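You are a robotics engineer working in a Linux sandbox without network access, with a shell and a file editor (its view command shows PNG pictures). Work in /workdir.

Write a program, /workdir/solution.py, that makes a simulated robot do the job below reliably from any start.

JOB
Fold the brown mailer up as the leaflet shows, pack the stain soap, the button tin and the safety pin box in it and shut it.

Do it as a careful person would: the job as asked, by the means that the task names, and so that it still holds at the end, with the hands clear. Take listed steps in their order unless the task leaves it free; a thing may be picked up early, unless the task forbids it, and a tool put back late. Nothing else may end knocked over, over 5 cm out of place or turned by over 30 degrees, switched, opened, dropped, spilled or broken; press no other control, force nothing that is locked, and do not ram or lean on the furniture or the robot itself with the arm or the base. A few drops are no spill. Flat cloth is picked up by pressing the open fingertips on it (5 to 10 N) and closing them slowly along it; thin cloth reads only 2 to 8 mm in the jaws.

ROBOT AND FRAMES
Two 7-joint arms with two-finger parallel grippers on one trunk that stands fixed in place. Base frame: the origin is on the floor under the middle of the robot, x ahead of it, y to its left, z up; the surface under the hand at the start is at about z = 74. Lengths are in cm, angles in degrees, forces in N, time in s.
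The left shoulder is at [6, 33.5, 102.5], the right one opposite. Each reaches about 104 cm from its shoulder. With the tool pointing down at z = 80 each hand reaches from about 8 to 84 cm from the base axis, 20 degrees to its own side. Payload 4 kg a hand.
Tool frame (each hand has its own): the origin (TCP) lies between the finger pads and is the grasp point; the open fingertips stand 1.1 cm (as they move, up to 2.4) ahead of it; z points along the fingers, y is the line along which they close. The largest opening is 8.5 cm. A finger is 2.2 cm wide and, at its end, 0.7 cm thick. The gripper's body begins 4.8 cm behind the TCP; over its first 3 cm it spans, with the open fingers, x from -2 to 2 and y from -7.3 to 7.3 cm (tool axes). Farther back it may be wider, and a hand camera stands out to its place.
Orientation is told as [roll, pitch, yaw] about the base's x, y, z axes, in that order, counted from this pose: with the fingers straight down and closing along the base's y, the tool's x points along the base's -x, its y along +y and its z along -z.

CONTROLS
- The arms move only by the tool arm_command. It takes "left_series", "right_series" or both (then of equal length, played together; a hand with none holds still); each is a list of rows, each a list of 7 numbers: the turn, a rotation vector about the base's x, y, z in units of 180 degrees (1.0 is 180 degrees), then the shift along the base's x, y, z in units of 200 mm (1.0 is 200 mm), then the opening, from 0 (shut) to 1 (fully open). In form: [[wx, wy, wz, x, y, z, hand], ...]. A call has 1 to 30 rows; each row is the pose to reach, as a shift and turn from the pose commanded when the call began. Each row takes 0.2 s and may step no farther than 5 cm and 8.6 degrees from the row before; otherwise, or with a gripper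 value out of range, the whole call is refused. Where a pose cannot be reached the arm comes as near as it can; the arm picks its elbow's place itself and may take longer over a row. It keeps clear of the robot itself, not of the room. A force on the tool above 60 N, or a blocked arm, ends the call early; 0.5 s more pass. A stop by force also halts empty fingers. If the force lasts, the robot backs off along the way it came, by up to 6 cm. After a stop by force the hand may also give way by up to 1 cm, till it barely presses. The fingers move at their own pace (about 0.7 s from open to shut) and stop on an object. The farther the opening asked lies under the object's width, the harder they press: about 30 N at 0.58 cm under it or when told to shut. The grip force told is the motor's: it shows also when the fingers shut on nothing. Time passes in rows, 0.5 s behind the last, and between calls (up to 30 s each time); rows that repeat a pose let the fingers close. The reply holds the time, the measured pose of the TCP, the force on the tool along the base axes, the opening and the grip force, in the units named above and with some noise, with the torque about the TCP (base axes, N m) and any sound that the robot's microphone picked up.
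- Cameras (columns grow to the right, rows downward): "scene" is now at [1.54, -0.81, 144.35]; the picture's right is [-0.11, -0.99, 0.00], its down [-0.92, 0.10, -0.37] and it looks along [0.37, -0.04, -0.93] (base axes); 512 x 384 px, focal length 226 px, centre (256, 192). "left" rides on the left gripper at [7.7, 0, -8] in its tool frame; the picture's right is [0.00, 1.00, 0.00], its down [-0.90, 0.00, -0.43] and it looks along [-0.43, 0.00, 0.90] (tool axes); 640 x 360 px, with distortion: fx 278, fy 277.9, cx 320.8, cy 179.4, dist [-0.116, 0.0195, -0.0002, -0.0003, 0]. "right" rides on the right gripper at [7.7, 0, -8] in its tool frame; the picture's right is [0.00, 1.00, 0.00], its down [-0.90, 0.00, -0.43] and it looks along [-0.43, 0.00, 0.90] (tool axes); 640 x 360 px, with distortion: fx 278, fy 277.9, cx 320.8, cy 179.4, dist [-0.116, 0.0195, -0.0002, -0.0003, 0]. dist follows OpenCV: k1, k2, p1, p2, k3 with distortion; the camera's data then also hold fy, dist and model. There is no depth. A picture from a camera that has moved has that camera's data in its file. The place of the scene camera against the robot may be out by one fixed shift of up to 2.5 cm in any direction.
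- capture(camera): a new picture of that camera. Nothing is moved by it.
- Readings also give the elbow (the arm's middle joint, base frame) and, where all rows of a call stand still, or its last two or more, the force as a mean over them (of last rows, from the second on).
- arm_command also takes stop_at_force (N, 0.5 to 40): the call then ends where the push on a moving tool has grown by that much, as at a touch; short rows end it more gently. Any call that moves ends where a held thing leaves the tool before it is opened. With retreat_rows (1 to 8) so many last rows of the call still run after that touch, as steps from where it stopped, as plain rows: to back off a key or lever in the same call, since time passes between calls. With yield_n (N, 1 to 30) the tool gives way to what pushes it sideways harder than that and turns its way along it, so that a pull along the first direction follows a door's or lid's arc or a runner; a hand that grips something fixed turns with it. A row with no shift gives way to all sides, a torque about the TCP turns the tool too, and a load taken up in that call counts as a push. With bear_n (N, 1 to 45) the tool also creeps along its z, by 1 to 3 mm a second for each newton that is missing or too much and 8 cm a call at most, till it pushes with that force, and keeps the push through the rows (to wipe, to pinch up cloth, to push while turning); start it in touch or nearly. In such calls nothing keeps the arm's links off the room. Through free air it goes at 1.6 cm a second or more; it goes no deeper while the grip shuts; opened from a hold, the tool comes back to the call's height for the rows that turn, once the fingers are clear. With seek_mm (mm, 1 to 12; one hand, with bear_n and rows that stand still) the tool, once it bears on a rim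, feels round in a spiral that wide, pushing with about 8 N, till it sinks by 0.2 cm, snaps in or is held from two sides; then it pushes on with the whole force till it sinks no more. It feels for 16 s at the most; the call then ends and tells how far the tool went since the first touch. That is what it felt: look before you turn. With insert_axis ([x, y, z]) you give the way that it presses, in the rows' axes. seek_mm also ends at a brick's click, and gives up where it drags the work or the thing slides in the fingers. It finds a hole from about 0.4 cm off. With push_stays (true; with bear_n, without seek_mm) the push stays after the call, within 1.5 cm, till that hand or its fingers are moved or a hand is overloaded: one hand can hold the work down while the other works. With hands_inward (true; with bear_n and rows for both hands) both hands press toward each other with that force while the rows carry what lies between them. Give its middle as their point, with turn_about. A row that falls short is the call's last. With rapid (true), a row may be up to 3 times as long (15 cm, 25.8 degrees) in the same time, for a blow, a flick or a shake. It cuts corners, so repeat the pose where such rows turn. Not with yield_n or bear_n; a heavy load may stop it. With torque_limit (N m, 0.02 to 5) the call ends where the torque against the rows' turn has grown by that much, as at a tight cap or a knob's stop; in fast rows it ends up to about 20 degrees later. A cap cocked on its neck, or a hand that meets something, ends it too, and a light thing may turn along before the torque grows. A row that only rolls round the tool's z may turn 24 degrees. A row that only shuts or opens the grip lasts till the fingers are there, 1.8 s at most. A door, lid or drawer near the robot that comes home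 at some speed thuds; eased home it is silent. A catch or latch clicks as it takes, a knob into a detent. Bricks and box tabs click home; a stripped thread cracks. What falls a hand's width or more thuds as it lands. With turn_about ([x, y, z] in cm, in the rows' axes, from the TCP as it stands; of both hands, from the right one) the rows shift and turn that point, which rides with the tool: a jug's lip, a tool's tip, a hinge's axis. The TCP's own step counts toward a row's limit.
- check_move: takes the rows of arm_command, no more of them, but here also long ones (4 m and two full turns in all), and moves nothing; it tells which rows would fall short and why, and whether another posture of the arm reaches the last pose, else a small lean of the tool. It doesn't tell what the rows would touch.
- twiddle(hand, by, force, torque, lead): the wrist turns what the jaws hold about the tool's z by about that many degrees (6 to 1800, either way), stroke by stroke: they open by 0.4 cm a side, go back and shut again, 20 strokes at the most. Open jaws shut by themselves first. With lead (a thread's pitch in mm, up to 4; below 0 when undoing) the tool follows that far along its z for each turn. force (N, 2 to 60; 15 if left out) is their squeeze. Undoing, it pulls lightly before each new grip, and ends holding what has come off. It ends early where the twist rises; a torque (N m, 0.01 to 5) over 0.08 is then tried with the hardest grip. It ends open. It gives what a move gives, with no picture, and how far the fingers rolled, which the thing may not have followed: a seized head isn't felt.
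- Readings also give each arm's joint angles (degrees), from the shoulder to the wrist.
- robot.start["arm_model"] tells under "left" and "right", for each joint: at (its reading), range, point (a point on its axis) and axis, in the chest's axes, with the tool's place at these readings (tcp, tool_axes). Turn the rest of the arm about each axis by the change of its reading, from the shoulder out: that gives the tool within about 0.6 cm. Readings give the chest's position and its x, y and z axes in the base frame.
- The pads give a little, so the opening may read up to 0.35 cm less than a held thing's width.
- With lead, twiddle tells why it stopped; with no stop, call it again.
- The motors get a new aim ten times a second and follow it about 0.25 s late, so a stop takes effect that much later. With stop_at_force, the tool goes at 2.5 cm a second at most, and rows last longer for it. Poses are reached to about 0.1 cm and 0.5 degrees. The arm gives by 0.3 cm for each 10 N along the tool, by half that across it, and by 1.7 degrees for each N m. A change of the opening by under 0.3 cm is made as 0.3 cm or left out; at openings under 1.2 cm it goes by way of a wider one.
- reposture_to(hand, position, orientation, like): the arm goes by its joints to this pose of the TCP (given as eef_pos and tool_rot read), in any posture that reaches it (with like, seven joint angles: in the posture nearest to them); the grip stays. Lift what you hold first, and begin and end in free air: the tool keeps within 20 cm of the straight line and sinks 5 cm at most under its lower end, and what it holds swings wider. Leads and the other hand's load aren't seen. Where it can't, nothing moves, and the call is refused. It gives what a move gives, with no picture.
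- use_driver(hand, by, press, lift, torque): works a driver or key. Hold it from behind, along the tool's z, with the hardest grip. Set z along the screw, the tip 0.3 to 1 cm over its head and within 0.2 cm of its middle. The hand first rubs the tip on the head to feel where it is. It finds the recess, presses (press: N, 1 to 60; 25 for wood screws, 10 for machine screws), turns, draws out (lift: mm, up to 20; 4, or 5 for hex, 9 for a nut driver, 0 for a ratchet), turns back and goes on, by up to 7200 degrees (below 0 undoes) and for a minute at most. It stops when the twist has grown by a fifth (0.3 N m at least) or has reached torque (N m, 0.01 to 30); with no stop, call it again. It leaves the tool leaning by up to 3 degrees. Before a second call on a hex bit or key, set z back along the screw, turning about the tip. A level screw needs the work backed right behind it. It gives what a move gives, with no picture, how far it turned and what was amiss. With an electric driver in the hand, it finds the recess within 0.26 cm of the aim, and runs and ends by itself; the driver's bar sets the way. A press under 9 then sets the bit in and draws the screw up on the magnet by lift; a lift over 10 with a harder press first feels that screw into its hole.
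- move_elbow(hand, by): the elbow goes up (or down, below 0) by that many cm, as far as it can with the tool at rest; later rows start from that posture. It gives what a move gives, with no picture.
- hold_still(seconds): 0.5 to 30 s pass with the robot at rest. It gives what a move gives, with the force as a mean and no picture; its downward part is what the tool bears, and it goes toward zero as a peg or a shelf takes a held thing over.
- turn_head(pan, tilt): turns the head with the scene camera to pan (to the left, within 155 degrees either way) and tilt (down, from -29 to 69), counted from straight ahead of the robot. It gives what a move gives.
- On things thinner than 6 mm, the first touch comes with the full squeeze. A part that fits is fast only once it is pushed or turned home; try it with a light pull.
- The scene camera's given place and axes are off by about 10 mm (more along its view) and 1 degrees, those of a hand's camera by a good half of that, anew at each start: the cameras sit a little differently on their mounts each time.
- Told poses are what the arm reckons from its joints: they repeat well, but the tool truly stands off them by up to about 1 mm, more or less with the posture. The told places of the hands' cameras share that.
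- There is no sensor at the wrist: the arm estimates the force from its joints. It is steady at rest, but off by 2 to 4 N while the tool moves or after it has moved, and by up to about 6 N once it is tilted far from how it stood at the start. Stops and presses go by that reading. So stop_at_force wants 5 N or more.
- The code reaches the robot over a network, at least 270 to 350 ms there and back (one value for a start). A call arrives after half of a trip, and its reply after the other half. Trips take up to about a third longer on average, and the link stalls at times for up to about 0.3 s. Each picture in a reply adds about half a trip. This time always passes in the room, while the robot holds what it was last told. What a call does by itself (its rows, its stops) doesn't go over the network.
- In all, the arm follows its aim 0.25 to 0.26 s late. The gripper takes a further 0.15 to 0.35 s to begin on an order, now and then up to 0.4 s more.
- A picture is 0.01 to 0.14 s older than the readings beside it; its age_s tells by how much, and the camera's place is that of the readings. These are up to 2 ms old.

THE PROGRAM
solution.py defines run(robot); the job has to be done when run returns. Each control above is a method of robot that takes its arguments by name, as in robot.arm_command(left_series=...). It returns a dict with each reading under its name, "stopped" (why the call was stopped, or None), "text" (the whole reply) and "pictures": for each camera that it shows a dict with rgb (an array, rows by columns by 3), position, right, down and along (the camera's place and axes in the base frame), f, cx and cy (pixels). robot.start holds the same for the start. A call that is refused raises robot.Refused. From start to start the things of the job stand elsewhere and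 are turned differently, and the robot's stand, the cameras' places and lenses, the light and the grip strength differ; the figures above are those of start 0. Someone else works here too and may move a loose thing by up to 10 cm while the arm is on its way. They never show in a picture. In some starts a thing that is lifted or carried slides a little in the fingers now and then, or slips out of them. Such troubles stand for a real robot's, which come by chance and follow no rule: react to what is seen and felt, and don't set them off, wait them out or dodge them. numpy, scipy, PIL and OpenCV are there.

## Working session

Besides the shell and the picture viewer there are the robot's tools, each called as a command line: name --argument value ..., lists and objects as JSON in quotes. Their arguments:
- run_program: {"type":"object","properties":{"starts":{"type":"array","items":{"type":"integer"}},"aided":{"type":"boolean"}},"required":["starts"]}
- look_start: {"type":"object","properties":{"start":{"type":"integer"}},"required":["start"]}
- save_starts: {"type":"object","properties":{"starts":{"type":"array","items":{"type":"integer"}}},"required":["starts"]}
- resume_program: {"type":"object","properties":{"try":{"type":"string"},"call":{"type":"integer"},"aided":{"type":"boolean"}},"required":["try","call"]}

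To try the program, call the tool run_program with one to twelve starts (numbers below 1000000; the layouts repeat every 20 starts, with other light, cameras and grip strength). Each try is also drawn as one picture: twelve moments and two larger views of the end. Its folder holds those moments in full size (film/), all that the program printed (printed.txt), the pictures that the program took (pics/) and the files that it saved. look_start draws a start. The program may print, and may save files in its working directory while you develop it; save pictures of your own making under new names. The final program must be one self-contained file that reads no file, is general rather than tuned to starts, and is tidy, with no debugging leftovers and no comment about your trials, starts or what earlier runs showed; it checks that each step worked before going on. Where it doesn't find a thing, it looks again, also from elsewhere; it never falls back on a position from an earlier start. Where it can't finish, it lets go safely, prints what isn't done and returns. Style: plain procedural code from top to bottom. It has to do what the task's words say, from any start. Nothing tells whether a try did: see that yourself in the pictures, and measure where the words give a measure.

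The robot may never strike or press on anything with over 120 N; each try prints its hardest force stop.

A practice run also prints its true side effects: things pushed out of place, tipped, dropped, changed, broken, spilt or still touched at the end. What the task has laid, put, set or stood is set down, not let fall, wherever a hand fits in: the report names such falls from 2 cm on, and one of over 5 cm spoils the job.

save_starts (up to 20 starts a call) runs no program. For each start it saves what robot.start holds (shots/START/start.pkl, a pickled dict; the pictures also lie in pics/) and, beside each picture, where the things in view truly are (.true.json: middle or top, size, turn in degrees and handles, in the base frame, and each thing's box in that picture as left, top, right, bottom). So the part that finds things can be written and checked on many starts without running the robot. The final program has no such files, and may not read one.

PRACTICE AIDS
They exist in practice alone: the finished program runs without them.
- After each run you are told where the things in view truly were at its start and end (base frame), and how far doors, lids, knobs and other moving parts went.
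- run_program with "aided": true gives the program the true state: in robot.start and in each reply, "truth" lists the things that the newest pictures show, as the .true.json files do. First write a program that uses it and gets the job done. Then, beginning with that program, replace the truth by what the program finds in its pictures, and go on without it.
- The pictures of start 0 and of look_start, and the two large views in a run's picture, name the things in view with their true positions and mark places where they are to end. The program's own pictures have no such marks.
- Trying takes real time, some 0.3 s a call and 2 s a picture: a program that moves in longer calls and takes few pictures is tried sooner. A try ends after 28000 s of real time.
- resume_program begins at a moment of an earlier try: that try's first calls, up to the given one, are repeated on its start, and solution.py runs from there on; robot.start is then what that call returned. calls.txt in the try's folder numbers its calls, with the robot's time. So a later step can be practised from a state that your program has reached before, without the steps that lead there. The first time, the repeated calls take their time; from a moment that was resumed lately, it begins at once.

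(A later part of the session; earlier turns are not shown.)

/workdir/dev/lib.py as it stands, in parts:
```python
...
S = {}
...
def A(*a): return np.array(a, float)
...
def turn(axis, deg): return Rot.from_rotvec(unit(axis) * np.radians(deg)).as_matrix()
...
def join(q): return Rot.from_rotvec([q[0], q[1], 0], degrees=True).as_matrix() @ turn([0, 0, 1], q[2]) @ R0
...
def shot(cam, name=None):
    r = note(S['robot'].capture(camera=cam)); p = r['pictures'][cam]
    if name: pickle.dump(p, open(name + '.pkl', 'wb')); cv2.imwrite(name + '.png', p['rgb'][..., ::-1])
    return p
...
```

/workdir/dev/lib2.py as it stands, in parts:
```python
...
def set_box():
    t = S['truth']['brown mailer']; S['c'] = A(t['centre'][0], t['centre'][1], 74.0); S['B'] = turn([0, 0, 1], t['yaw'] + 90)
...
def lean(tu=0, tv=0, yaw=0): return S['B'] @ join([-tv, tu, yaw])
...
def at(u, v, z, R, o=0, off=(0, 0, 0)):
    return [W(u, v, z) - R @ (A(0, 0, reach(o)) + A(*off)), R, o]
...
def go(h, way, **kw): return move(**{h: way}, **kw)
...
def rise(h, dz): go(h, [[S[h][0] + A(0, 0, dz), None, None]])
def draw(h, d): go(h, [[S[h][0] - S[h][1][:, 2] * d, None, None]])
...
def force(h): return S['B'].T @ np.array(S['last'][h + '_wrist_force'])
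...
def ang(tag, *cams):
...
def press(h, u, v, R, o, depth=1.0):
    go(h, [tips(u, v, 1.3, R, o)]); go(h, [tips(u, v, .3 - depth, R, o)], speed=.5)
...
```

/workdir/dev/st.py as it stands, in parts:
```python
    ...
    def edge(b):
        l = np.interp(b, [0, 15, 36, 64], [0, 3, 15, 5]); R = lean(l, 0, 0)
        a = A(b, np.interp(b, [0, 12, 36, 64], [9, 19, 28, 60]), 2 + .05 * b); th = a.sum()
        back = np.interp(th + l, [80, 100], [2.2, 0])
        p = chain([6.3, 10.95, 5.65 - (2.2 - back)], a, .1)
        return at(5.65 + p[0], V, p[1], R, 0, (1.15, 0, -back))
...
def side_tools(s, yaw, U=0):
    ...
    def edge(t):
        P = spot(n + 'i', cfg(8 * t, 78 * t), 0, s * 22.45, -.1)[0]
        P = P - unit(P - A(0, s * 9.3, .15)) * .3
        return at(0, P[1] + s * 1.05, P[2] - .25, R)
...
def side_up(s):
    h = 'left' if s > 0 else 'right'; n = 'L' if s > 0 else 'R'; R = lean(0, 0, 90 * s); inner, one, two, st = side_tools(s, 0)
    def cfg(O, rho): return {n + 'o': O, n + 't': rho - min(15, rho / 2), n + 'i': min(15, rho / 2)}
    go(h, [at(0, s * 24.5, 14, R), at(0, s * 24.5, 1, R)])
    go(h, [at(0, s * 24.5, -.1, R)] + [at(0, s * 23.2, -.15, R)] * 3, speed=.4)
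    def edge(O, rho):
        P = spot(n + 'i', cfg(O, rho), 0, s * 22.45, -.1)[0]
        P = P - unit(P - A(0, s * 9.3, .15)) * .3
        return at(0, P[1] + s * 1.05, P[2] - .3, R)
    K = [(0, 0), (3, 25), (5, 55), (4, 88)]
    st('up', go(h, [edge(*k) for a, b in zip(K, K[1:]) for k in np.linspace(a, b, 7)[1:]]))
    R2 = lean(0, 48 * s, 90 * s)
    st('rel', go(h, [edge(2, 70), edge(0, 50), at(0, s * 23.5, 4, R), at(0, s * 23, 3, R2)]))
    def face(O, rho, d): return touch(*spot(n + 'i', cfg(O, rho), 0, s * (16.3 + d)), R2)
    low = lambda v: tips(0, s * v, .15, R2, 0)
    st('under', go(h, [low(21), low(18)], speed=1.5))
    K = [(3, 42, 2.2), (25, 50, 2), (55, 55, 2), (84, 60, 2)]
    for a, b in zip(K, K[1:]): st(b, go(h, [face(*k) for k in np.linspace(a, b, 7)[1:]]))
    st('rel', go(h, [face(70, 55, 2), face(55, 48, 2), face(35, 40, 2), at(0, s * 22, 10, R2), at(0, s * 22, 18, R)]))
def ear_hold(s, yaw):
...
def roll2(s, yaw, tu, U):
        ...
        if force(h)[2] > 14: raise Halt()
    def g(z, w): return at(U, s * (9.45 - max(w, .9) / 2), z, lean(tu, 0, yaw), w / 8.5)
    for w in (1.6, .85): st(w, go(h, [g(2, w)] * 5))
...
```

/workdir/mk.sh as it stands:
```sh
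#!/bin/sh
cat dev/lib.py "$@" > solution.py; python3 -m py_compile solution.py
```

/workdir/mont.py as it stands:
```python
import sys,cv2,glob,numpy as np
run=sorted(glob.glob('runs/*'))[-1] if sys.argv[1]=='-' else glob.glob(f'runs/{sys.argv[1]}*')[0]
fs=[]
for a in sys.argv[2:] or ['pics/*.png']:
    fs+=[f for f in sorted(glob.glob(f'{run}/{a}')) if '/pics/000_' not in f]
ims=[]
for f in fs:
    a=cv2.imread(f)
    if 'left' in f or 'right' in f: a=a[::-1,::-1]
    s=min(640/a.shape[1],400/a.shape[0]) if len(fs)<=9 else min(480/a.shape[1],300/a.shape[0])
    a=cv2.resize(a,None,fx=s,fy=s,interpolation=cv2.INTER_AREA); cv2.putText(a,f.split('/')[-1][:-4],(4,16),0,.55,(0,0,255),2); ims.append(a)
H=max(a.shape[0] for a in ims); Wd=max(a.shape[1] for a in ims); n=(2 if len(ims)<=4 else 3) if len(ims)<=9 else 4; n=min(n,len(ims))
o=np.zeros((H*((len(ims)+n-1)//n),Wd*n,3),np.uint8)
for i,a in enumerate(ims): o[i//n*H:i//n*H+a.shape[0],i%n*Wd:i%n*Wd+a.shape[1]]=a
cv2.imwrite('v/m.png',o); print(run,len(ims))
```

```bash
cd /workdir && cat runs/036_start15/printed.txt | cut -c1-260; tail -30 runs/036_start15/calls.txt | cut -c1-200
```

```text
touch: F=67 B=63 LID=-3 Lfe=79 Lbe=74 Lo=45 Lt=3 Li=42 Rt=37 Ri=7 box[0.  0.  0.1] y-90.0 tilt0 q[ 27  30  17 117 -15  35 -90][-33  54 -90 108  44  51 113] | L[0.08 9.83 6.45] F[-1.  1.  7.] R[  0.05 -19.96  20.02] F[ 3.  0. -1.]
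stop: F=88 B=88 LID=-4 Lfe=86 Lbe=82 Lo=35 Lt=3 Li=41 Ri=7 box[0.  0.  0.1] y-90.0 tilt0 q[ 28  31  17 117 -15  34 -90][-33  54 -90 108  44  51 113] | L[0.12 9.07 5.02] F[ 2.  0. 11.] R[  0.04 -19.96  20.03] F[ 3.  0. -1.]
eased 2.38: F=85 B=85 LID=-4 Lfe=86 Lbe=82 Lo=35 Lt=3 Li=41 Ri=7 box[-0.1  0.   0.1] y-90.0 tilt0 q[ 28  31  17 116 -15  35 -91][-33  54 -90 108  44  51 113] | L[0.04 9.09 5.28] F[ 2. -0.  6.] R[  0.04 -19.96  20.02] F[ 3.  0. -1.]
by 7.1 0.1 [] [29.8, 37.1, 6.8, None, None, 85.1, 85.1] [  0.03 -20.86   6.04] [ 0.  0. -0.]
50 7.1 0.2 [] [58.1, 52.0, 9.4, 84.1, 84.1, None, None] [  0.06 -14.21   6.51] [ 1. -1. -1.]
65 7.13 0.1 [] [79.7, 66.4, 12.4, 87.9, 87.9, None, None] [  0.01 -10.63   6.03] [ 3. -1.  1.]
(75, 108, 4.5, 3.4) 5.45 0.5 [] [90.0, 75.6, 14.1, 89.6, 89.6, None, None] [ 0.02 -8.14  5.04] [ 2. -1.  1.]
(86, 115, 4.5, 3) 5.15 0.3 [] [89.5, 92.5, 14.5, 89.5, 89.5, None, None] [ 0.   -7.31  4.27] [3. 0. 1.]
(90, 128, 4.5, 2.5) 4.75 2.7 [] [89.3, 96.6, 25.6, 89.4, 89.4, None, None] [-0.05 -7.25  3.42] [ 0. -0.  3.]
(90, 140, 4.5, 2.2) 3.8 2.4 [] [89.5, 97.9, 39.4, 89.5, 89.5, None, None] [ 0.03 -7.66  2.89] [ 2. -2. -0.]
(90, 160, 4.5, 2) 2.51 0.4 [] [89.5, 98.0, 59.5, 89.5, 89.5, None, None] [ 0.   -8.15  2.42] [0. 0. 0.]
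1.6 2.24 18.8 [] [89.1, 95.0, 67.2, 89.4, 89.4, None, None] [ 0.04 -8.45  2.29] [2. 0. 4.]
0.85 1.72 25.8 [] [89.1, 79.0, 90.2, 89.4, 89.4, None, None] [ 0.05 -8.81  2.43] [-1. -0.  5.]
shut 1.72 23.8 [] [89.1, 78.1, 91.6, 89.4, 89.4, None, None] [ 0.05 -8.83  2.42] [-1. -0.  5.]
open 2.57 2.6 [] [89.0, 80.1, 80.7, 89.4, 89.4, None, None] [ 0.01 -8.21  2.01] [ 1. -4. -3.]
held: F=82 B=82 LID=-4 T=-1 Li=41 Rfe=90 Rbe=90 Ro=90 Rt=70 Ri=110 box[0.  0.1 0.2] y-90.0 tilt0 q[ 33  18  22 106  -8  58 -98][ 17  60 -55  87  54  62  96] | L[ 0.05  9.07 18.35] F[1. 1. 0.] R[-0.01 -8.95  2.05] F[ 1. -1. -1.]
by 6.96 0.1 [] [34.3, 2.9, 41.0, 78.4, None, 82.5, 82.5] [-0.44 20.86  6.26] [ 2.  0. -0.]
50 7.0 0.1 [] [63.0, 5.6, 53.9, 83.8, 83.8, None, None] [-0.49 14.2   6.81] [ 1. -0. -2.]
65 7.0 0.6 [] [85.5, 9.8, 69.1, 88.6, 88.6, None, None] [-0.44 10.58  6.35] [2. 1. 1.]
(75, 108, 4.5, 3.4) 5.45 0.8 [] [90.3, 12.9, 83.0, 89.9, 89.9, None, None] [-0.45  8.11  5.37] [ 1. -1.  1.]
(86, 115, 4.5, 3) 5.15 0.3 [] [89.4, 12.5, 100.4, 89.4, 89.4, 82.5, None] [-0.44  7.33  4.56] [-0.  0.  1.]
(90, 128, 4.5, 2.5) 4.69 1.1 [] [89.9, 11.6, 114.8, 89.5, 89.5, 82.5, None] [-0.45  7.25  3.65] [ 0. -1.  2.]
(90, 140, 4.5, 2.2) 3.93 2.0 [] [89.0, 10.5, 127.4, 89.3, 89.3, 82.5, None] [-0.46  7.58  3.11] [-0.  0.  0.]
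(90, 160, 4.5, 2) 2.67 5.6 [] [90.4, 24.6, 131.1, 89.9, 89.9, 82.6, None] [-0.42  8.13  2.67] [-0. -3.  3.]
1.6 1.72 4.3 [] [90.4, 45.5, 124.0, 89.9, 89.9, 82.7, None] [-0.41  8.59  2.27] [-0. -3.  0.]
0.85 1.06 4.2 [] [90.4, 58.3, 120.3, 90.0, 90.0, 82.8, None] [-0.43  8.9   2.23] [-0. -2. -1.]
shut 0.92 33.8 [] [90.4, 59.3, 120.3, 89.9, 89.9, 82.8, None] [-0.43  8.93  2.2 ] [-0. -1. -1.]
open 2.51 1.3 [] [89.3, 45.8, 114.6, 89.4, 89.4, 82.7, None] [-0.39  8.19  2.26] [-2. -1. -1.]
end: F=83 Lfe=89 Lbe=89 Lo=89 Lt=46 Li=115 Rfe=90 Rbe=90 Ro=90 Rt=71 Ri=109 box[0.  0.  0.2] y-90.0 tilt0 q[  27   31    7  133 -132   -3  111][ 17  60 -55  87  54  62  96] | L[-0.39  8.19  2.26] F[-2. -1. -1.] R[-0.01 -9.04  2.05] F[ 3. -2. -1.]
220 389.7 s capture
221 390.2 s capture
222 392.2 s arm_command
223 392.6 s capture
224 393.0 s capture
225 395.0 s arm_command
226 395.3 s capture
227 395.9 s capture
228 397.5 s arm_command
229 397.8 s capture
230 398.4 s capture
231 400.1 s arm_command
232 400.4 s capture
233 400.9 s capture
234 402.7 s arm_command
235 403.2 s capture
236 403.6 s capture
237 405.8 s arm_command
238 406.2 s capture
239 406.8 s capture
240 409.4 s arm_command
241 409.7 s capture
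242 410.2 s capture
243 412.6 s arm_command
244 412.9 s capture
245 413.5 s capture
246 415.5 s arm_command
247 415.8 s capture
248 416.3 s capture
249 416.8 s capture
```

View /workdir/start0/pics/000_scene.png

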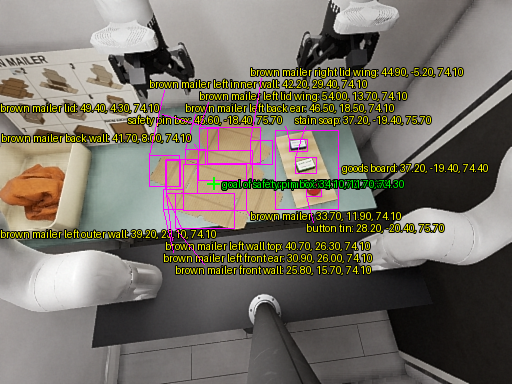

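```bash
cd /workdir && grep -il "click" runs/*/printed.txt; cat > dev/e19.py <<'EOF'
def main(robot):
    shot('scene'); set_box(); S['q'] = 0
    st = side_tools(1, 0)[3]; sr = side_tools(-1, 0)[3]
    def g(z, w, tu, U=.5): return at(U, 8.98, z, lean(tu, 0, 180), w / 8.5)
    st('loose', go('left', [g(2.2, 1.25, -15, -.5)] * 5))
    st('pitch', go('left', [g(2.0, 1.25, -32)], speed=1))
    st('pinch', go('left', [g(2.0, .85, -32)] * 5))
    for z in (1.7, 1.4, 1.1, .8, .5, .2, -.1):
        st(z, go('left', [g(z, .85, -32)] * 3))
        if force('left')[2] > 40: break
    st('shut', go('left', [[None, None, 0]] * 4))
    st('up', go('left', [g(2.0, 0, -32)] * 3))
    st('open', go('left', [g(2.0, 2.5, -32)] * 5))
    sr('open R', go('right', [[None, None, .3]] * 4))
    rise('right', 7)
    R = lean(0, 0, 90)
    R = lean(0, 0, -90)
    go('right', [at(0, -9, 8.5, R, 0)])
    for z in (6.7, 6.4, 6.1, 5.8, 5.5):
        sr(z, go('right', [at(0, -8.9, z, R, 0)] * 3))
    sr('up', go('right', [at(0, -9, 9, R, 0)] * 3))
EOF
./mk.sh dev/lib2.py dev/st.py dev/e19.py
```

```text
(no output)
```

resume_program --try "036_start15" --call 245 --aided true

```text
start 15: the program ran to its end; ended at 475 s after 64 calls; force stops 0; side effects: kit box left inner is still touched; kit box left side is still touched; picture: runs/037_start15/film.png
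truly, at the start (base frame, cm): brown mailer middle [37.6, 12.8, 74.1], turned -92.0 degrees; stain soap middle [50.4, -28.5, 75.7], turned -97.0 degrees; brown mailer inside top [38.0, 12.8, 74.3], turned -92.0 degrees; button tin middle [41.5, -26.8, 75.7], turned -101.0 degrees; safety pin box middle [58.7, -30.2, 75.7], turned -106.0 degrees; brown mailer back wall middle [46.4, 12.6, 74.1], turned to -0.0 degrees (shut 90.0, open 0.0); brown mailer right back ear middle [46.0, 1.1, 74.1], turned to 0.0 degrees (shut 90.0, open 0.0); brown mailer right outer wall middle [37.3, 0.3, 74.1], turned to -0.0 degrees (shut 90.0, open 0.0); brown mailer lid middle [55.1, 12.4, 74.1], turned to -0.0 degrees (shut 90.0, open 0.0); brown mailer right lid wing middle [54.8, 1.8, 74.1], turned to 0.0 degrees (shut 90.0, open 0.0); goods board middle [50.4, -28.5, 74.4], turned -101.0 degrees; brown mailer right wall top middle [37.2, -3.2, 74.1], turned to 0.0 degrees (shut 90.0, open 0.0); brown mailer right inner wall middle [37.1, -6.6, 74.1], turned to 0.0 degrees (shut 90.0, open 0.0); brown mailer left back ear middle [46.6, 24.1, 74.1], turned to 0.0 degrees (shut 90.0, open 0.0); brown mailer front wall middle [28.8, 13.1, 74.1], turned to 0.0 degrees (shut 90.0, open 0.0); brown mailer right front ear middle [28.6, 1.6, 74.1], turned to -0.0 degrees (shut 90.0, open 0.0)
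truly, at the end (base frame, cm): brown mailer middle [43.2, 14.3, 74.1], turned -91.0 degrees; stain soap middle [50.4, -28.5, 75.7], turned -97.0 degrees; brown mailer inside top [43.6, 14.3, 74.3], turned -91.0 degrees; button tin middle [41.5, -26.8, 75.7], turned -101.0 degrees; safety pin box middle [58.7, -30.2, 75.7], turned -106.0 degrees; brown mailer left inner wall middle [43.3, 22.2, 77.9], turned to 105.7 degrees (shut 90.0, open 0.0); brown mailer left outer wall middle [43.3, 23.7, 77.3], turned to 88.9 degrees (shut 90.0, open 0.0); brown mailer left wall top middle [43.3, 23.5, 80.7], turned to 56.7 degrees (shut 90.0, open 0.0); brown mailer left back ear middle [46.6, 23.3, 77.3], turned to 89.4 degrees (shut 90.0, open 0.0); brown mailer right wall top middle [43.1, 5.3, 80.5], turned to 87.4 degrees (shut 90.0, open 0.0); brown mailer right lid wing middle [49.7, 3.7, 85.9], turned to 0.0 degrees (shut 90.0, open 0.0); brown mailer right inner wall middle [43.1, 5.7, 77.4], turned to 91.9 degrees (shut 90.0, open 0.0); brown mailer right outer wall middle [43.1, 5.0, 77.3], turned to 89.5 degrees (shut 90.0, open 0.0); brown mailer right back ear middle [46.4, 5.3, 77.3], turned to 89.5 degrees (shut 90.0, open 0.0); brown mailer right front ear middle [39.8, 5.4, 77.3], turned to 89.5 degrees (shut 90.0, open 0.0); brown mailer front wall middle [37.4, 14.4, 77.3], turned to 87.3 degrees (shut 90.0, open 0.0)
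truly, parts that move: brown mailer back wall turns from 90 (shut) to 0 (open) degrees: -0 at the start, -0 to 88.2 on the way, 82.8 at the end; brown mailer right back ear turns from 90 (shut) to 0 (open) degrees: 0 at the start, 0 to 90.1 on the way, 89.5 at the end; brown mailer right outer wall turns from 90 (shut) to 0 (open) degrees: -0 at the start, -0 to 90.4 on the way, 89.5 at the end; brown mailer lid turns from 90 (shut) to 0 (open) degrees: -0 at the start, -4.4 to -0 on the way, -4.2 at the end; brown mailer right lid wing turns from 90 (shut) to 0 (open) degrees: 0 at the start, 0 to 0 on the way, 0 at the end; brown mailer right wall top turns from 90 (shut) to 0 (open) degrees: 0 at the start, 0 to 98.1 on the way, 87.4 at the end; brown mailer right inner wall turns from 90 (shut) to 0 (open) degrees: 0 at the start, 0 to 109.6 on the way, 91.9 at the end; brown mailer left back ear turns from 90 (shut) to 0 (open) degrees: 0 at the start, 0 to 90 on the way, 89.4 at the end
, 119.6, 90.0, 90.0, 82.7, None] [0.23 8.96 2.13] [-1. -3.  0.]
SHORT left 0.3 4.7 [41.7, 36.4, 23.3, 144.9, -174.2, 24.3, 148.6] ['left hand out of reach, approached as far as the arm can: row 1 (row 1: joint 4, 5 at its end (1 is at the shoulder); short by 0.3 cm and 5.0 degrees)']
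1.7 0.96 2.0 [] [90.4, 60.6, 118.9, 90.0, 90.0, 82.7, None] [0.38 8.92 1.9 ] [-2. -2.  1.]
SHORT left 0.5 4.6 [41.7, 36.9, 23.3, 145.0, -174.2, 25.0, 148.4] []
1.4 0.96 1.9 [] [90.4, 60.6, 118.9, 90.0, 90.0, 82.7, None] [0.42 8.91 1.76] [-1. -1.  3.]
SHORT left 0.5 4.5 [41.6, 37.6, 23.2, 145.0, -174.1, 25.7, 148.2] []
1.1 0.96 2.0 [] [90.4, 60.6, 118.9, 90.0, 90.0, 82.7, None] [0.47 8.92 1.47] [-1. -1.  4.]
SHORT left 0.5 4.6 [41.4, 38.3, 23.1, 145.0, -174.0, 26.4, 148.0] []
0.8 0.96 2.4 [] [90.4, 60.7, 118.9, 90.0, 90.0, 82.7, None] [0.53 8.91 1.15] [ 0. -2.  3.]
SHORT left 0.6 4.6 [41.2, 38.6, 23.0, 145.0, -173.8, 26.8, 147.8] []
0.5 0.96 2.0 [] [90.4, 61.1, 118.5, 90.0, 90.0, 82.7, None] [0.51 8.93 1.02] [ 0. -1.  7.]
SHORT left 0.8 4.7 [41.2, 38.8, 23.0, 144.9, -173.7, 26.6, 147.6] []
0.2 0.96 2.2 [] [89.9, 71.7, 108.4, 89.5, 89.5, 82.7, None] [0.5  8.91 0.91] [-1. -1. 12.]
SHORT left 1.0 4.8 [41.1, 38.9, 22.9, 144.8, -173.5, 26.6, 147.3] []
-0.1 0.96 2.0 [] [89.9, 74.1, 106.1, 89.5, 89.5, 82.8, None] [0.49 8.92 0.83] [-3. -0. 20.]
SHORT left 1.0 4.9 [41.1, 38.9, 23.0, 144.7, -173.4, 26.4, 147.4] []
shut 0.96 32.4 [] [89.8, 74.9, 105.3, 89.5, 89.5, 82.9, None] [0.5  8.93 0.8 ] [-4.  0. 18.]
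SHORT left 0.1 5.0 [45.3, 36.7, 26.1, 144.2, -175.0, 22.2, 147.8] []
up 0.96 31.4 [] [89.7, 74.3, 106.0, 89.5, 89.5, 82.9, None] [0.39 9.08 1.95] [  0.   0. -11.]
SHORT left 0.3 4.5 [43.0, 36.1, 24.8, 144.9, -172.9, 24.0, 147.1] []
open 2.51 0.4 [] [89.5, 61.1, 108.8, 89.4, 89.4, 82.8, None] [0.4  8.92 2.2 ] [ 1. -3. -1.]
open R 2.51 0.0 [] [89.7, 75.1, 104.0, 89.5, 89.5, 82.8, 82.8] [ 0.02 -9.08  2.09] [ 1. -2. -1.]
6.7 0.0 23.8 [] [89.6, 76.4, 102.7, 89.5, 89.5, 82.9, 82.8] [-0.04 -8.9   6.75] [ 1. -0. -0.]
6.4 0.0 23.9 [] [89.6, 78.8, 100.4, 89.6, 89.6, 83.0, None] [-0.03 -8.93  6.71] [ 0. -2.  4.]
6.1 0.0 24.1 ['heard: click, click'] [90.4, 80.3, 98.9, 90.0, 90.0, 87.0, None] [-0.02 -8.79  6.68] [-0. -2.  8.]
5.8 0.0 24.1 [] [90.4, 85.6, 94.7, 90.0, 90.0, 87.0, None] [-0.01 -8.79  6.61] [-2. -4. 13.]
5.5 0.0 23.7 [] [90.4, 88.4, 92.0, 90.1, 90.1, 87.1, None] [-0.   -8.78  6.58] [-2. -5. 18.]
up 0.0 24.4 [] [89.5, 87.4, 91.9, 89.5, 89.5, 87.3, None] [ 0.01 -9.02  9.01] [ 1.  0. -1.]
```

```bash
cd /workdir
cat > dev/e20.py <<'EOF'
def main(robot):
    shot('scene'); set_box(); S['q'] = 0
    st = side_tools(1, 0)[3]; sr = side_tools(-1, 0)[3]
    go('right', [[None, None, .3]] * 4); rise('right', 8); go('right', [at(-5, -22, 14, lean(0, 0, 0), 0)])
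    go('left', [[S['left'][0] + A(4, -6, 0), None, None]], speed=1.5); shot('scene'); set_box()
    def g(z, w, tu, U=1.5): return at(U, 8.98, z, lean(tu, 0, 180), w / 8.5)
    st('loose', go('left', [[None, None, 1.3 / 8.5]] * 5))
    st('pitch', go('left', [g(2.2, 1.3, -36)], speed=1))
    st('pinch', go('left', [g(2.2, .85, -36)] * 5))
    for z in (1.7, 1.4, 1.1, .8, .5, .2, -.1):
        st(z, go('left', [g(z, .85, -36)] * 3))
        if force('left')[2] > 40: break
    st('up', go('left', [g(2.0, .85, -36)] * 3))
    st('open', go('left', [g(2.0, 2.5, -36)] * 5))
    draw('left', 8); go('left', [at(0, 20, 15, lean(0, 0, 180), 0)])
    R = lean(0, 0, -90)
    go('right', [at(0, -9, 12, R, 0), at(0, -9, 8.5, R, 0)])
    sr('press', go('right', [at(0, -8.9, 5.5, R, 0)] * 3, speed=.5))
    sr('up', go('right', [at(0, -9, 9, R, 0)] * 3)); ang('end', 'scene', 'left', 'right')
EOF
./mk.sh dev/lib2.py dev/st.py dev/e20.py
```

```text
(no output)
```

resume_program --try "036_start15" --call 245 --aided true

```text
start 15: the program ran to its end; ended at 473 s after 55 calls; force stops 0; side effects: kit box left side is still touched; kit box left inner is still touched; kit box front is still touched; picture: runs/038_start15/film.png
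truly, at the start (base frame, cm): brown mailer middle [37.6, 12.8, 74.1], turned -92.0 degrees; stain soap middle [50.4, -28.5, 75.7], turned -97.0 degrees; brown mailer inside top [38.0, 12.8, 74.3], turned -92.0 degrees; button tin middle [41.5, -26.8, 75.7], turned -101.0 degrees; safety pin box middle [58.7, -30.2, 75.7], turned -106.0 degrees; brown mailer back wall middle [46.4, 12.6, 74.1], turned to -0.0 degrees (shut 90.0, open 0.0); brown mailer right back ear middle [46.0, 1.1, 74.1], turned to 0.0 degrees (shut 90.0, open 0.0); brown mailer right outer wall middle [37.3, 0.3, 74.1], turned to -0.0 degrees (shut 90.0, open 0.0); brown mailer lid middle [55.1, 12.4, 74.1], turned to -0.0 degrees (shut 90.0, open 0.0); brown mailer right lid wing middle [54.8, 1.8, 74.1], turned to 0.0 degrees (shut 90.0, open 0.0); goods board middle [50.4, -28.5, 74.4], turned -101.0 degrees; brown mailer right wall top middle [37.2, -3.2, 74.1], turned to 0.0 degrees (shut 90.0, open 0.0); brown mailer right inner wall middle [37.1, -6.6, 74.1], turned to 0.0 degrees (shut 90.0, open 0.0); brown mailer left back ear middle [46.6, 24.1, 74.1], turned to 0.0 degrees (shut 90.0, open 0.0); brown mailer front wall middle [28.8, 13.1, 74.1], turned to 0.0 degrees (shut 90.0, open 0.0); brown mailer right front ear middle [28.6, 1.6, 74.1], turned to -0.0 degrees (shut 90.0, open 0.0)
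truly, at the end (base frame, cm): brown mailer middle [46.0, 18.8, 86.7], turned -90.0 degrees; stain soap middle [50.4, -28.5, 75.7], turned -97.0 degrees; brown mailer inside top [46.3, 18.8, 86.5], turned -90.0 degrees; button tin middle [41.5, -26.8, 75.7], turned -101.0 degrees; safety pin box middle [58.7, -30.2, 75.7], turned -106.0 degrees; brown mailer left inner wall middle [48.3, 27.5, 89.3], turned to 119.7 degrees (shut 90.0, open 0.0); brown mailer left outer wall middle [48.1, 28.1, 89.0], turned to 90.4 degrees (shut 90.0, open 0.0); brown mailer left wall top middle [50.3, 27.8, 91.5], turned to 59.9 degrees (shut 90.0, open 0.0); brown mailer left back ear middle [50.8, 27.8, 86.7], turned to 89.9 degrees (shut 90.0, open 0.0); brown mailer front wall middle [43.6, 18.8, 93.0], turned to 82.8 degrees (shut 90.0, open 0.0); brown mailer right outer wall middle [48.1, 9.4, 89.0], turned to 89.6 degrees (shut 90.0, open 0.0); brown mailer right back ear middle [50.8, 9.8, 86.7], turned to 89.5 degrees (shut 90.0, open 0.0); brown mailer right inner wall middle [48.3, 10.1, 89.1], turned to 102.8 degrees (shut 90.0, open 0.0); brown mailer back wall middle [52.5, 18.8, 84.9], turned to 82.9 degrees (shut 90.0, open 0.0); brown mailer left lid wing middle [59.3, 29.3, 90.2], turned to -0.2 degrees (shut 90.0, open 0.0); brown mailer lid middle [59.3, 18.8, 90.2], turned to -3.6 degrees (shut 90.0, open 0.0)
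truly, parts that move: brown mailer back wall turns from 90 (shut) to 0 (open) degrees: -0 at the start, -0 to 82.9 on the way, 82.9 at the end; brown mailer right back ear turns from 90 (shut) to 0 (open) degrees: 0 at the start, 0 to 89.5 on the way, 89.5 at the end; brown mailer right outer wall turns from 90 (shut) to 0 (open) degrees: -0 at the start, -0 to 89.9 on the way, 89.6 at the end; brown mailer lid turns from 90 (shut) to 0 (open) degrees: -0 at the start, -4.2 to -0 on the way, -3.6 at the end; brown mailer right lid wing turns from 90 (shut) to 0 (open) degrees: 0 at the start, 0 to 0 on the way, 0 at the end; brown mailer right wall top turns from 90 (shut) to 0 (open) degrees: 0 at the start, 0 to 76.3 on the way, 76.3 at the end; brown mailer right inner wall turns from 90 (shut) to 0 (open) degrees: 0 at the start, 0 to 109.3 on the way, 102.8 at the end; brown mailer left back ear turns from 90 (shut) to 0 (open) degrees: 0 at the start, 0 to 90 on the way, 89.9 at the end
loose 1.32 1.0 [] [90.2, 55.8, 118.8, None, 89.7, 82.8, 82.8] [-0.46  8.85  2.24] [ 0. -1.  1.]
pitch 1.32 1.8 [] [90.3, 54.0, 120.7, None, 89.9, 82.8, 82.8] [1.46 8.98 2.25] [-2. -2. -1.]
pinch 0.99 4.4 [] [90.4, 59.3, 119.8, None, 90.0, 82.8, 82.8] [1.48 9.03 2.21] [-1. -2. -1.]
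1.7 0.92 2.9 [] [90.4, 60.6, 119.0, None, 90.0, 82.8, 82.8] [1.53 9.02 1.85] [-2. -2.  3.]
1.4 0.92 2.9 [] [90.4, 60.6, 118.9, None, 90.0, 82.9, 82.8] [1.57 9.05 1.64] [-2. -2.  5.]
1.1 0.92 2.8 [] [90.4, 61.2, 118.5, None, 90.0, 82.9, 82.8] [1.58 9.05 1.59] [-3. -0. 12.]
0.8 0.92 3.1 [] [90.3, 62.3, 117.4, None, 89.9, 82.9, 82.8] [1.56 9.06 1.56] [-2. -0. 19.]
0.5 0.92 3.1 [] [90.2, 64.6, 115.2, None, 89.7, 82.9, 82.8] [1.55 9.06 1.5 ] [-5. -1. 24.]
0.2 0.96 3.6 [] [90.0, 67.7, 112.3, None, 89.6, 82.9, 82.8] [1.51 9.06 1.41] [-6. -0. 31.]
SHORT left 1.5 0.4 [70.8, 53.7, 52.4, 138.9, -149.6, 32.9, 105.5] []
-0.1 0.96 3.6 [] [90.1, 71.3, 108.8, None, 89.7, 82.9, 82.8] [1.53 9.06 1.36] [-6.  1. 36.]
up 0.96 3.0 [] [89.9, 70.4, 109.7, None, 89.5, 82.9, 82.8] [1.52 9.07 1.93] [ 1. -1. -2.]
open 2.51 0.4 [] [89.3, 56.4, 108.5, None, 89.4, 82.9, 82.8] [1.57 9.   1.99] [-0. -2. -2.]
press 0.0 25.1 [] [89.6, 76.3, 102.8, 89.5, 89.5, 82.8, 82.9] [ 0.03 -8.94  5.45] [ 2. -1. -1.]
up 0.0 25.4 [] [89.6, None, 102.8, None, 89.5, 82.8, 82.9] [ 0.03 -9.02  9.04] [ 2.  0. -3.]
end: F=83 B=83 LID=-4 Lbe=90 Lo=90 Lt=60 Li=120 Rbe=90 Ro=90 Ri=103 box[-1.2 11.  12.7] y-90.0 tilt43 | L[ 0.03 19.98 14.98] F[1. 0. 1.] R[ 0.03 -9.02  9.04] F[ 2.  0. -3.]
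```

```bash
cd /workdir && cat dev/geo.py | head -60; ls runs/038_start15/film runs/038_start15/pics | head -80; python3 mont.py 038 'film/*'
```

```text
import numpy as np, cv2
from scipy.spatial.transform import Rotation as Rot
exec(open('dev/lib.py').read()); exec(open('dev/lib2.py').read())
S['c']=A(0,0,0); S['B']=np.eye(3)
PTS={}
for n,(_,_,_,P) in PAN.items():
    P=np.array(P,np.float32); g=np.mgrid[P[:,0].min():P[:,0].max():.3,P[:,1].min():P[:,1].max():.3].reshape(2,-1).T
    g=[q for q in g if cv2.pointPolygonTest(P,(float(q[0]),float(q[1])),False)>=0]
    for a,b in zip(P,np.roll(P,-1,0)): g+=list(np.linspace(a,b,int(np.linalg.norm(b-a)/.15)+2))
    PTS[n]=np.c_[np.array(g),np.full(len(g),.15)]
def cloud(ang):
    F=frames(ang); return {n:PTS[n]@F[n][0].T+F[n][1] for n in PAN}
def boxd(Q,lo,hi):
    d=np.maximum(np.array(lo)-Q,Q-np.array(hi)); return np.linalg.norm(np.maximum(d,0),axis=1)+np.minimum(d.max(1),0)
def polyd(Q,P):
    P=np.array(P,float); a=P; b=np.roll(P,-1,0); e=b-a; w=Q[:,None]-a; t=np.clip((w*e).sum(2)/(e*e).sum(1),0,1); d=np.linalg.norm(w-t[...,None]*e,axis=2).min(1)
    c=e[:,0]*w[...,1]-e[:,1]*w[...,0]; return np.where((c>=0).all(1)|(c<=0).all(1),-d,d)
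def prism(Q,P,hx):
    d=np.c_[polyd(np.c_[abs(Q[:,1]),Q[:,2]],P),abs(Q[:,0])-hx]; return np.linalg.norm(np.maximum(d,0),axis=1)+np.minimum(d.max(1),0)
def parts(X,pose):
    p,R,o=pose; Q=(X-p)@R; Q[:,2]=2.37-Q[:,2]; w=o*4.25; s=2.37-reach(o); r=np.hypot(Q[:,0],Q[:,1])
    ky=np.interp(o,[0,.5,1],[6.3,6.8,7.0]); ks=np.interp(o,[0,.5,1],[8.7,10,11.2])
    cyl=lambda rad,a,b:(lambda d:np.linalg.norm(np.maximum(d,0),axis=1)+np.minimum(d.max(1),0))(np.c_[r-rad,np.maximum(a-Q[:,2],Q[:,2]-b)])
    return {'pad':prism(Q,[(w,s),(w+.65,s),(w+.9,s+.6),(w,s+.6)],1.05),'finger':prism(Q,[(w,s+.6),(w+.9,s+.6),(w+3.05,s+4.4),(w+3.05,s+5.4),(w,s+4.4)],1.25),
     'link':prism(Q,[(w,s+4.4),(w+3.05,s+4.8),(ky,ks),(3.5,11.5),(1,10)],1.9),'palm':boxd(Q,(-2,-3,7.15),(2,3,11)),'body':cyl(3.8,10.4,16),'cam':boxd(Q,(3,-1.7,10.7),(9.7,1.7,14)),
     'box':boxd(Q,(-5.5,-2.5,10.7),(-3,2.5,14.4)),'bar':boxd(Q,(3,-4.7,16),(7.8,4.7,19.5)),'wrist':cyl(4.7,16,36)}
TABLE=np.c_[np.mgrid[-40:50:.7,-50:50:.7].reshape(2,-1).T,np.zeros(129*143)]
def clear(pose,ang,lim=1.,tag='',table=True):
    C=cloud(ang); out=[]
    if table: C['table']=TABLE
    for n,X in C.items():
        for k,d in parts(X,pose).items():
            if d.min()<lim+(0 if n!='table' else 1.5*(k not in('pad','finger'))): out.append((round(d.min()-(.15 if n!='table' else 0),1),k,n))
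    wr=pose[0]-pose[1][:,2]*31
    print(tag,'wrist',wr.round(0),' '.join(f'{k}-{n}:{d}' for d,k,n in sorted(out)))
runs/038_start15/film:
00_413s.png
01_423s.png
02_425s.png
03_432s.png
04_438s.png
05_440s.png
06_446s.png
07_448s.png
08_453s.png
09_468s.png
10_470s.png
11_473s.png

runs/038_start15/pics:
293_left.json
293_left.png
294_scene.json
294_scene.png
299_scene.json
299_scene.png
301_scene.json
301_scene.png
302_left.json
302_left.png
304_scene.json
304_scene.png
305_left.json
305_left.png
307_scene.json
307_scene.png
308_left.json
308_left.png
311_scene.json
311_scene.png
312_left.json
312_left.png
314_scene.json
314_scene.png
315_left.json
315_left.png
317_scene.json
317_scene.png
318_left.json
318_left.png
320_scene.json
320_scene.png
321_left.json
321_left.png
323_scene.json
323_scene.png
324_left.json
324_left.png
326_scene.json
326_scene.png
327_left.json
327_left.png
329_scene.json
329_scene.png
330_left.json
330_left.png
332_scene.json
332_scene.png
333_left.json
333_left.png
335_scene.json
335_scene.png
336_left.json
336_left.png
341_scene.json
341_scene.png
342_right.json
342_right.png
344_scene.json
344_scene.png
345_right.json
345_right.png
346_scene.json
346_scene.png
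347_left.json
runs/038_start15 12
```

View /workdir/v/m.png

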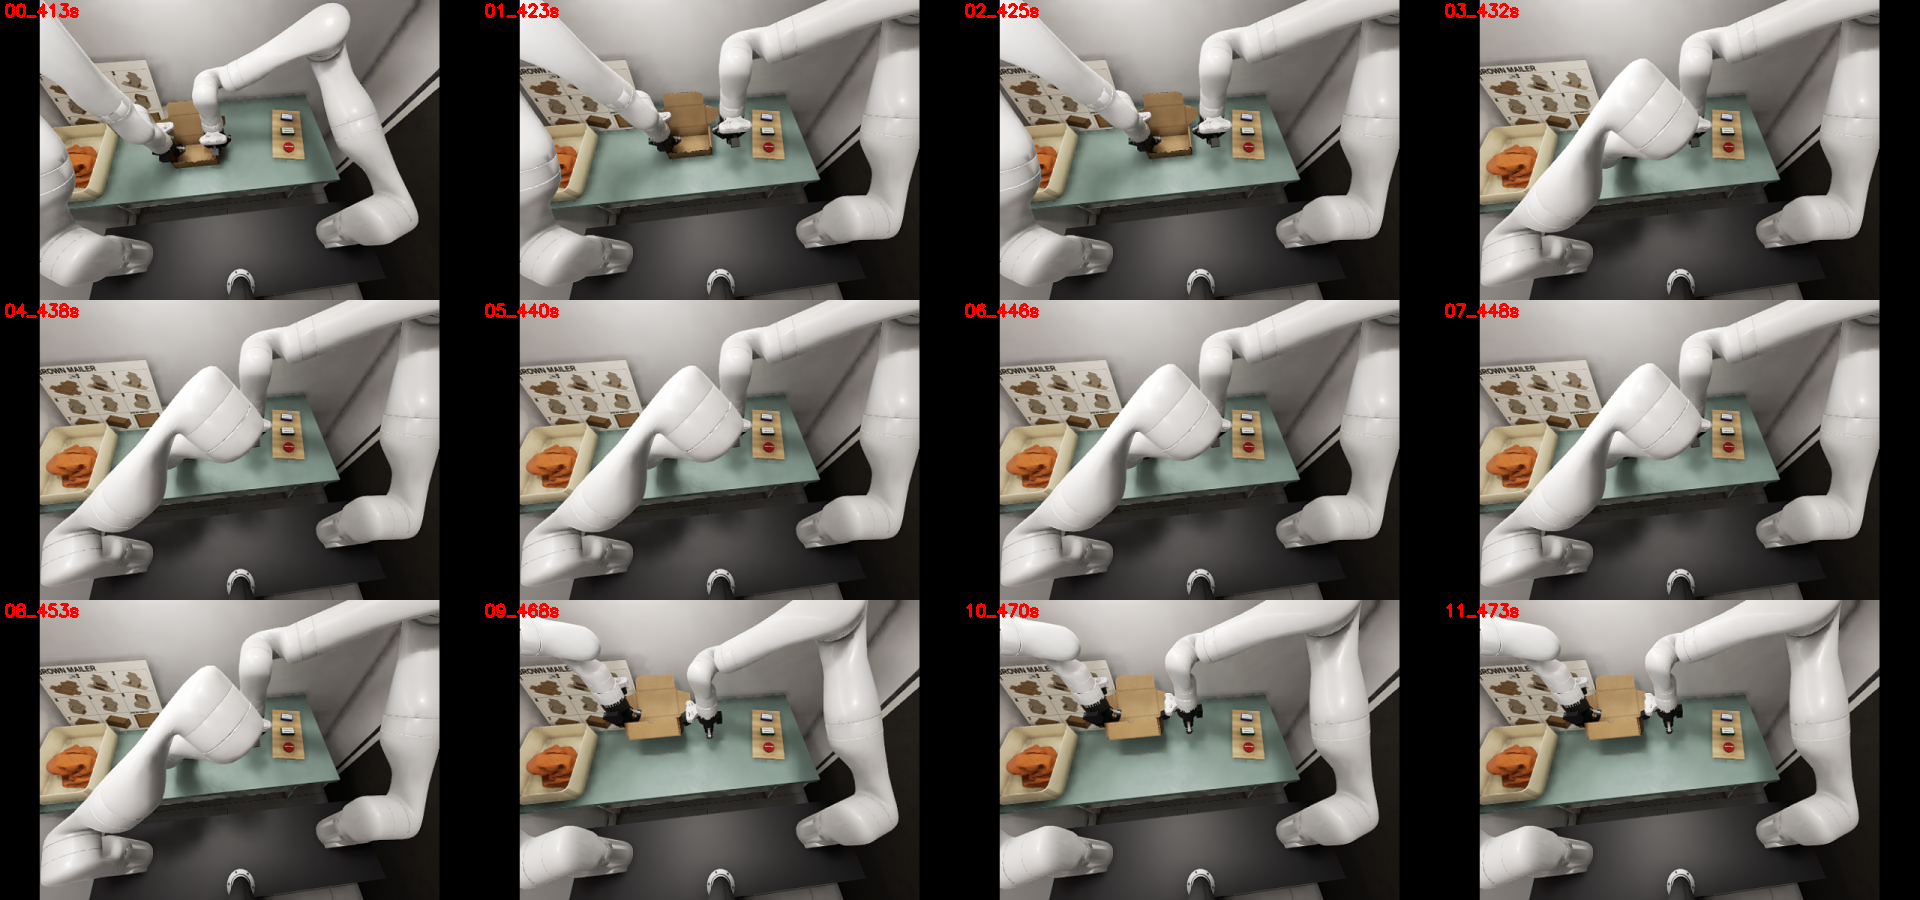

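```bash
cd /workdir
python3 - <<'EOF'
s=open('dev/st.py').read()
s=s.replace("K = [(0, 0), (3, 25), (5, 55), (4, 88)]\n    st('up', go(h, [edge(*k) for a, b in zip(K, K[1:]) for k in np.linspace(a, b, 7)[1:]]))",
"K = [(0, 0), (10, 18), (16, 28), (13, 55), (6, 88)]\n    for a, b in zip(K, K[1:]): st(b, go(h, [edge(*k) for k in np.linspace(a, b, 7)[1:]]))")
i=s.index("    def g(z, w): return at(U, s * (9.45")
s=s[:i]+'''    def g(z, w, l=0): return at(U, s * (9.45 - max(w, .9) / 2), z, S['B'] @ turn([1, 0, 0], -s * l) @ join([0, tu, yaw]), w / 8.5)
    st('low', go(h, [g(1.1, 3.2)] * 4))
    for w, z in ((2.4, 1.1), (1.6, 1.25), (.85, 1.4)): st(w, go(h, [g(z, w)] * 4))
    r = go(h, [g(1.4, 0)] * 5); st('shut', r)
    for k in range(3):
        if r[h + '_gripper_width'] < 1.05: break
        r = go(h, [g(1.4, 0, 6), g(1.4, 0, -6), g(1.4, 0, 6), g(1.4, 0), g(1.4, 0)]); st('wiggle', r)
    st('open', go(h, [g(1.4, 3)] * 5))
    return g, st
'''
open('dev/st.py','w').write(s)
EOF
cat > dev/e21.py <<'EOF'
def seat(s, g, st):
    h = 'left' if s > 0 else 'right'
    R = S[h][1]; go(h, [at(-1, s * 8.9, 9, R, .35), at(-1, s * 8.9, 9, R, 0)] + [at(-1, s * 8.9, 8, R, 0)] * 3)
    st('press', go(h, [at(-1, s * 8.9, 5.6, R, 0)] * 3, speed=.5)); st('up', go(h, [at(-1, s * 8.9, 9, R, 0)]))
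def main(robot):
    set_box()
    RL = lean(-3, 10, 270); RR = lean(0, -10, 0)
    go('left', [at(-2.5, 5, 14, lean(0, 0, 200), .25), at(-.5, 6, 14, RL, .25)]); press('left', -.5, 5.5, RL, .25)
    side_up(-1)
    go('left', [at(-.5, 6, 16, RL, .25), at(0, 22, 18, lean(0, 0, 200), 0), at(0, 24.5, 16, lean(0, 0, 90), 0)])
    shot('scene'); set_box()
    go('right', [at(-1, -3, 18, RR, .4)]); press('right', -1, -3, RR, .4)
    side_up(1)
    draw('right', 16); ang('free', 'scene', 'left', 'right')
    shot('scene'); set_box()
    go('right', [at(0, -20, 20, lean(0, -30, 0), .8)])
    go('left', [at(0, 20, 20, lean(0, 0, 270), .8)])
    ear_hold(1, 270)
    g, st = roll2(-1, 0, 0, 0)
    go('left', [[S['left'][0] + A(0, 0, 1), None, .3]] * 3); rise('left', 12)
    seat(-1, g, st); shot('scene'); set_box()
    go('right', [g(9, 3), g(2, 3)] + [g(2, 0)] * 5); ang('held', 'scene', 'left'); set_box()
    g, st = roll2(1, 180, -15, -.5); seat(1, g, st); ang('end', 'scene')
EOF
./mk.sh dev/lib2.py dev/st.py dev/e21.py
```

```text
(no output)
```

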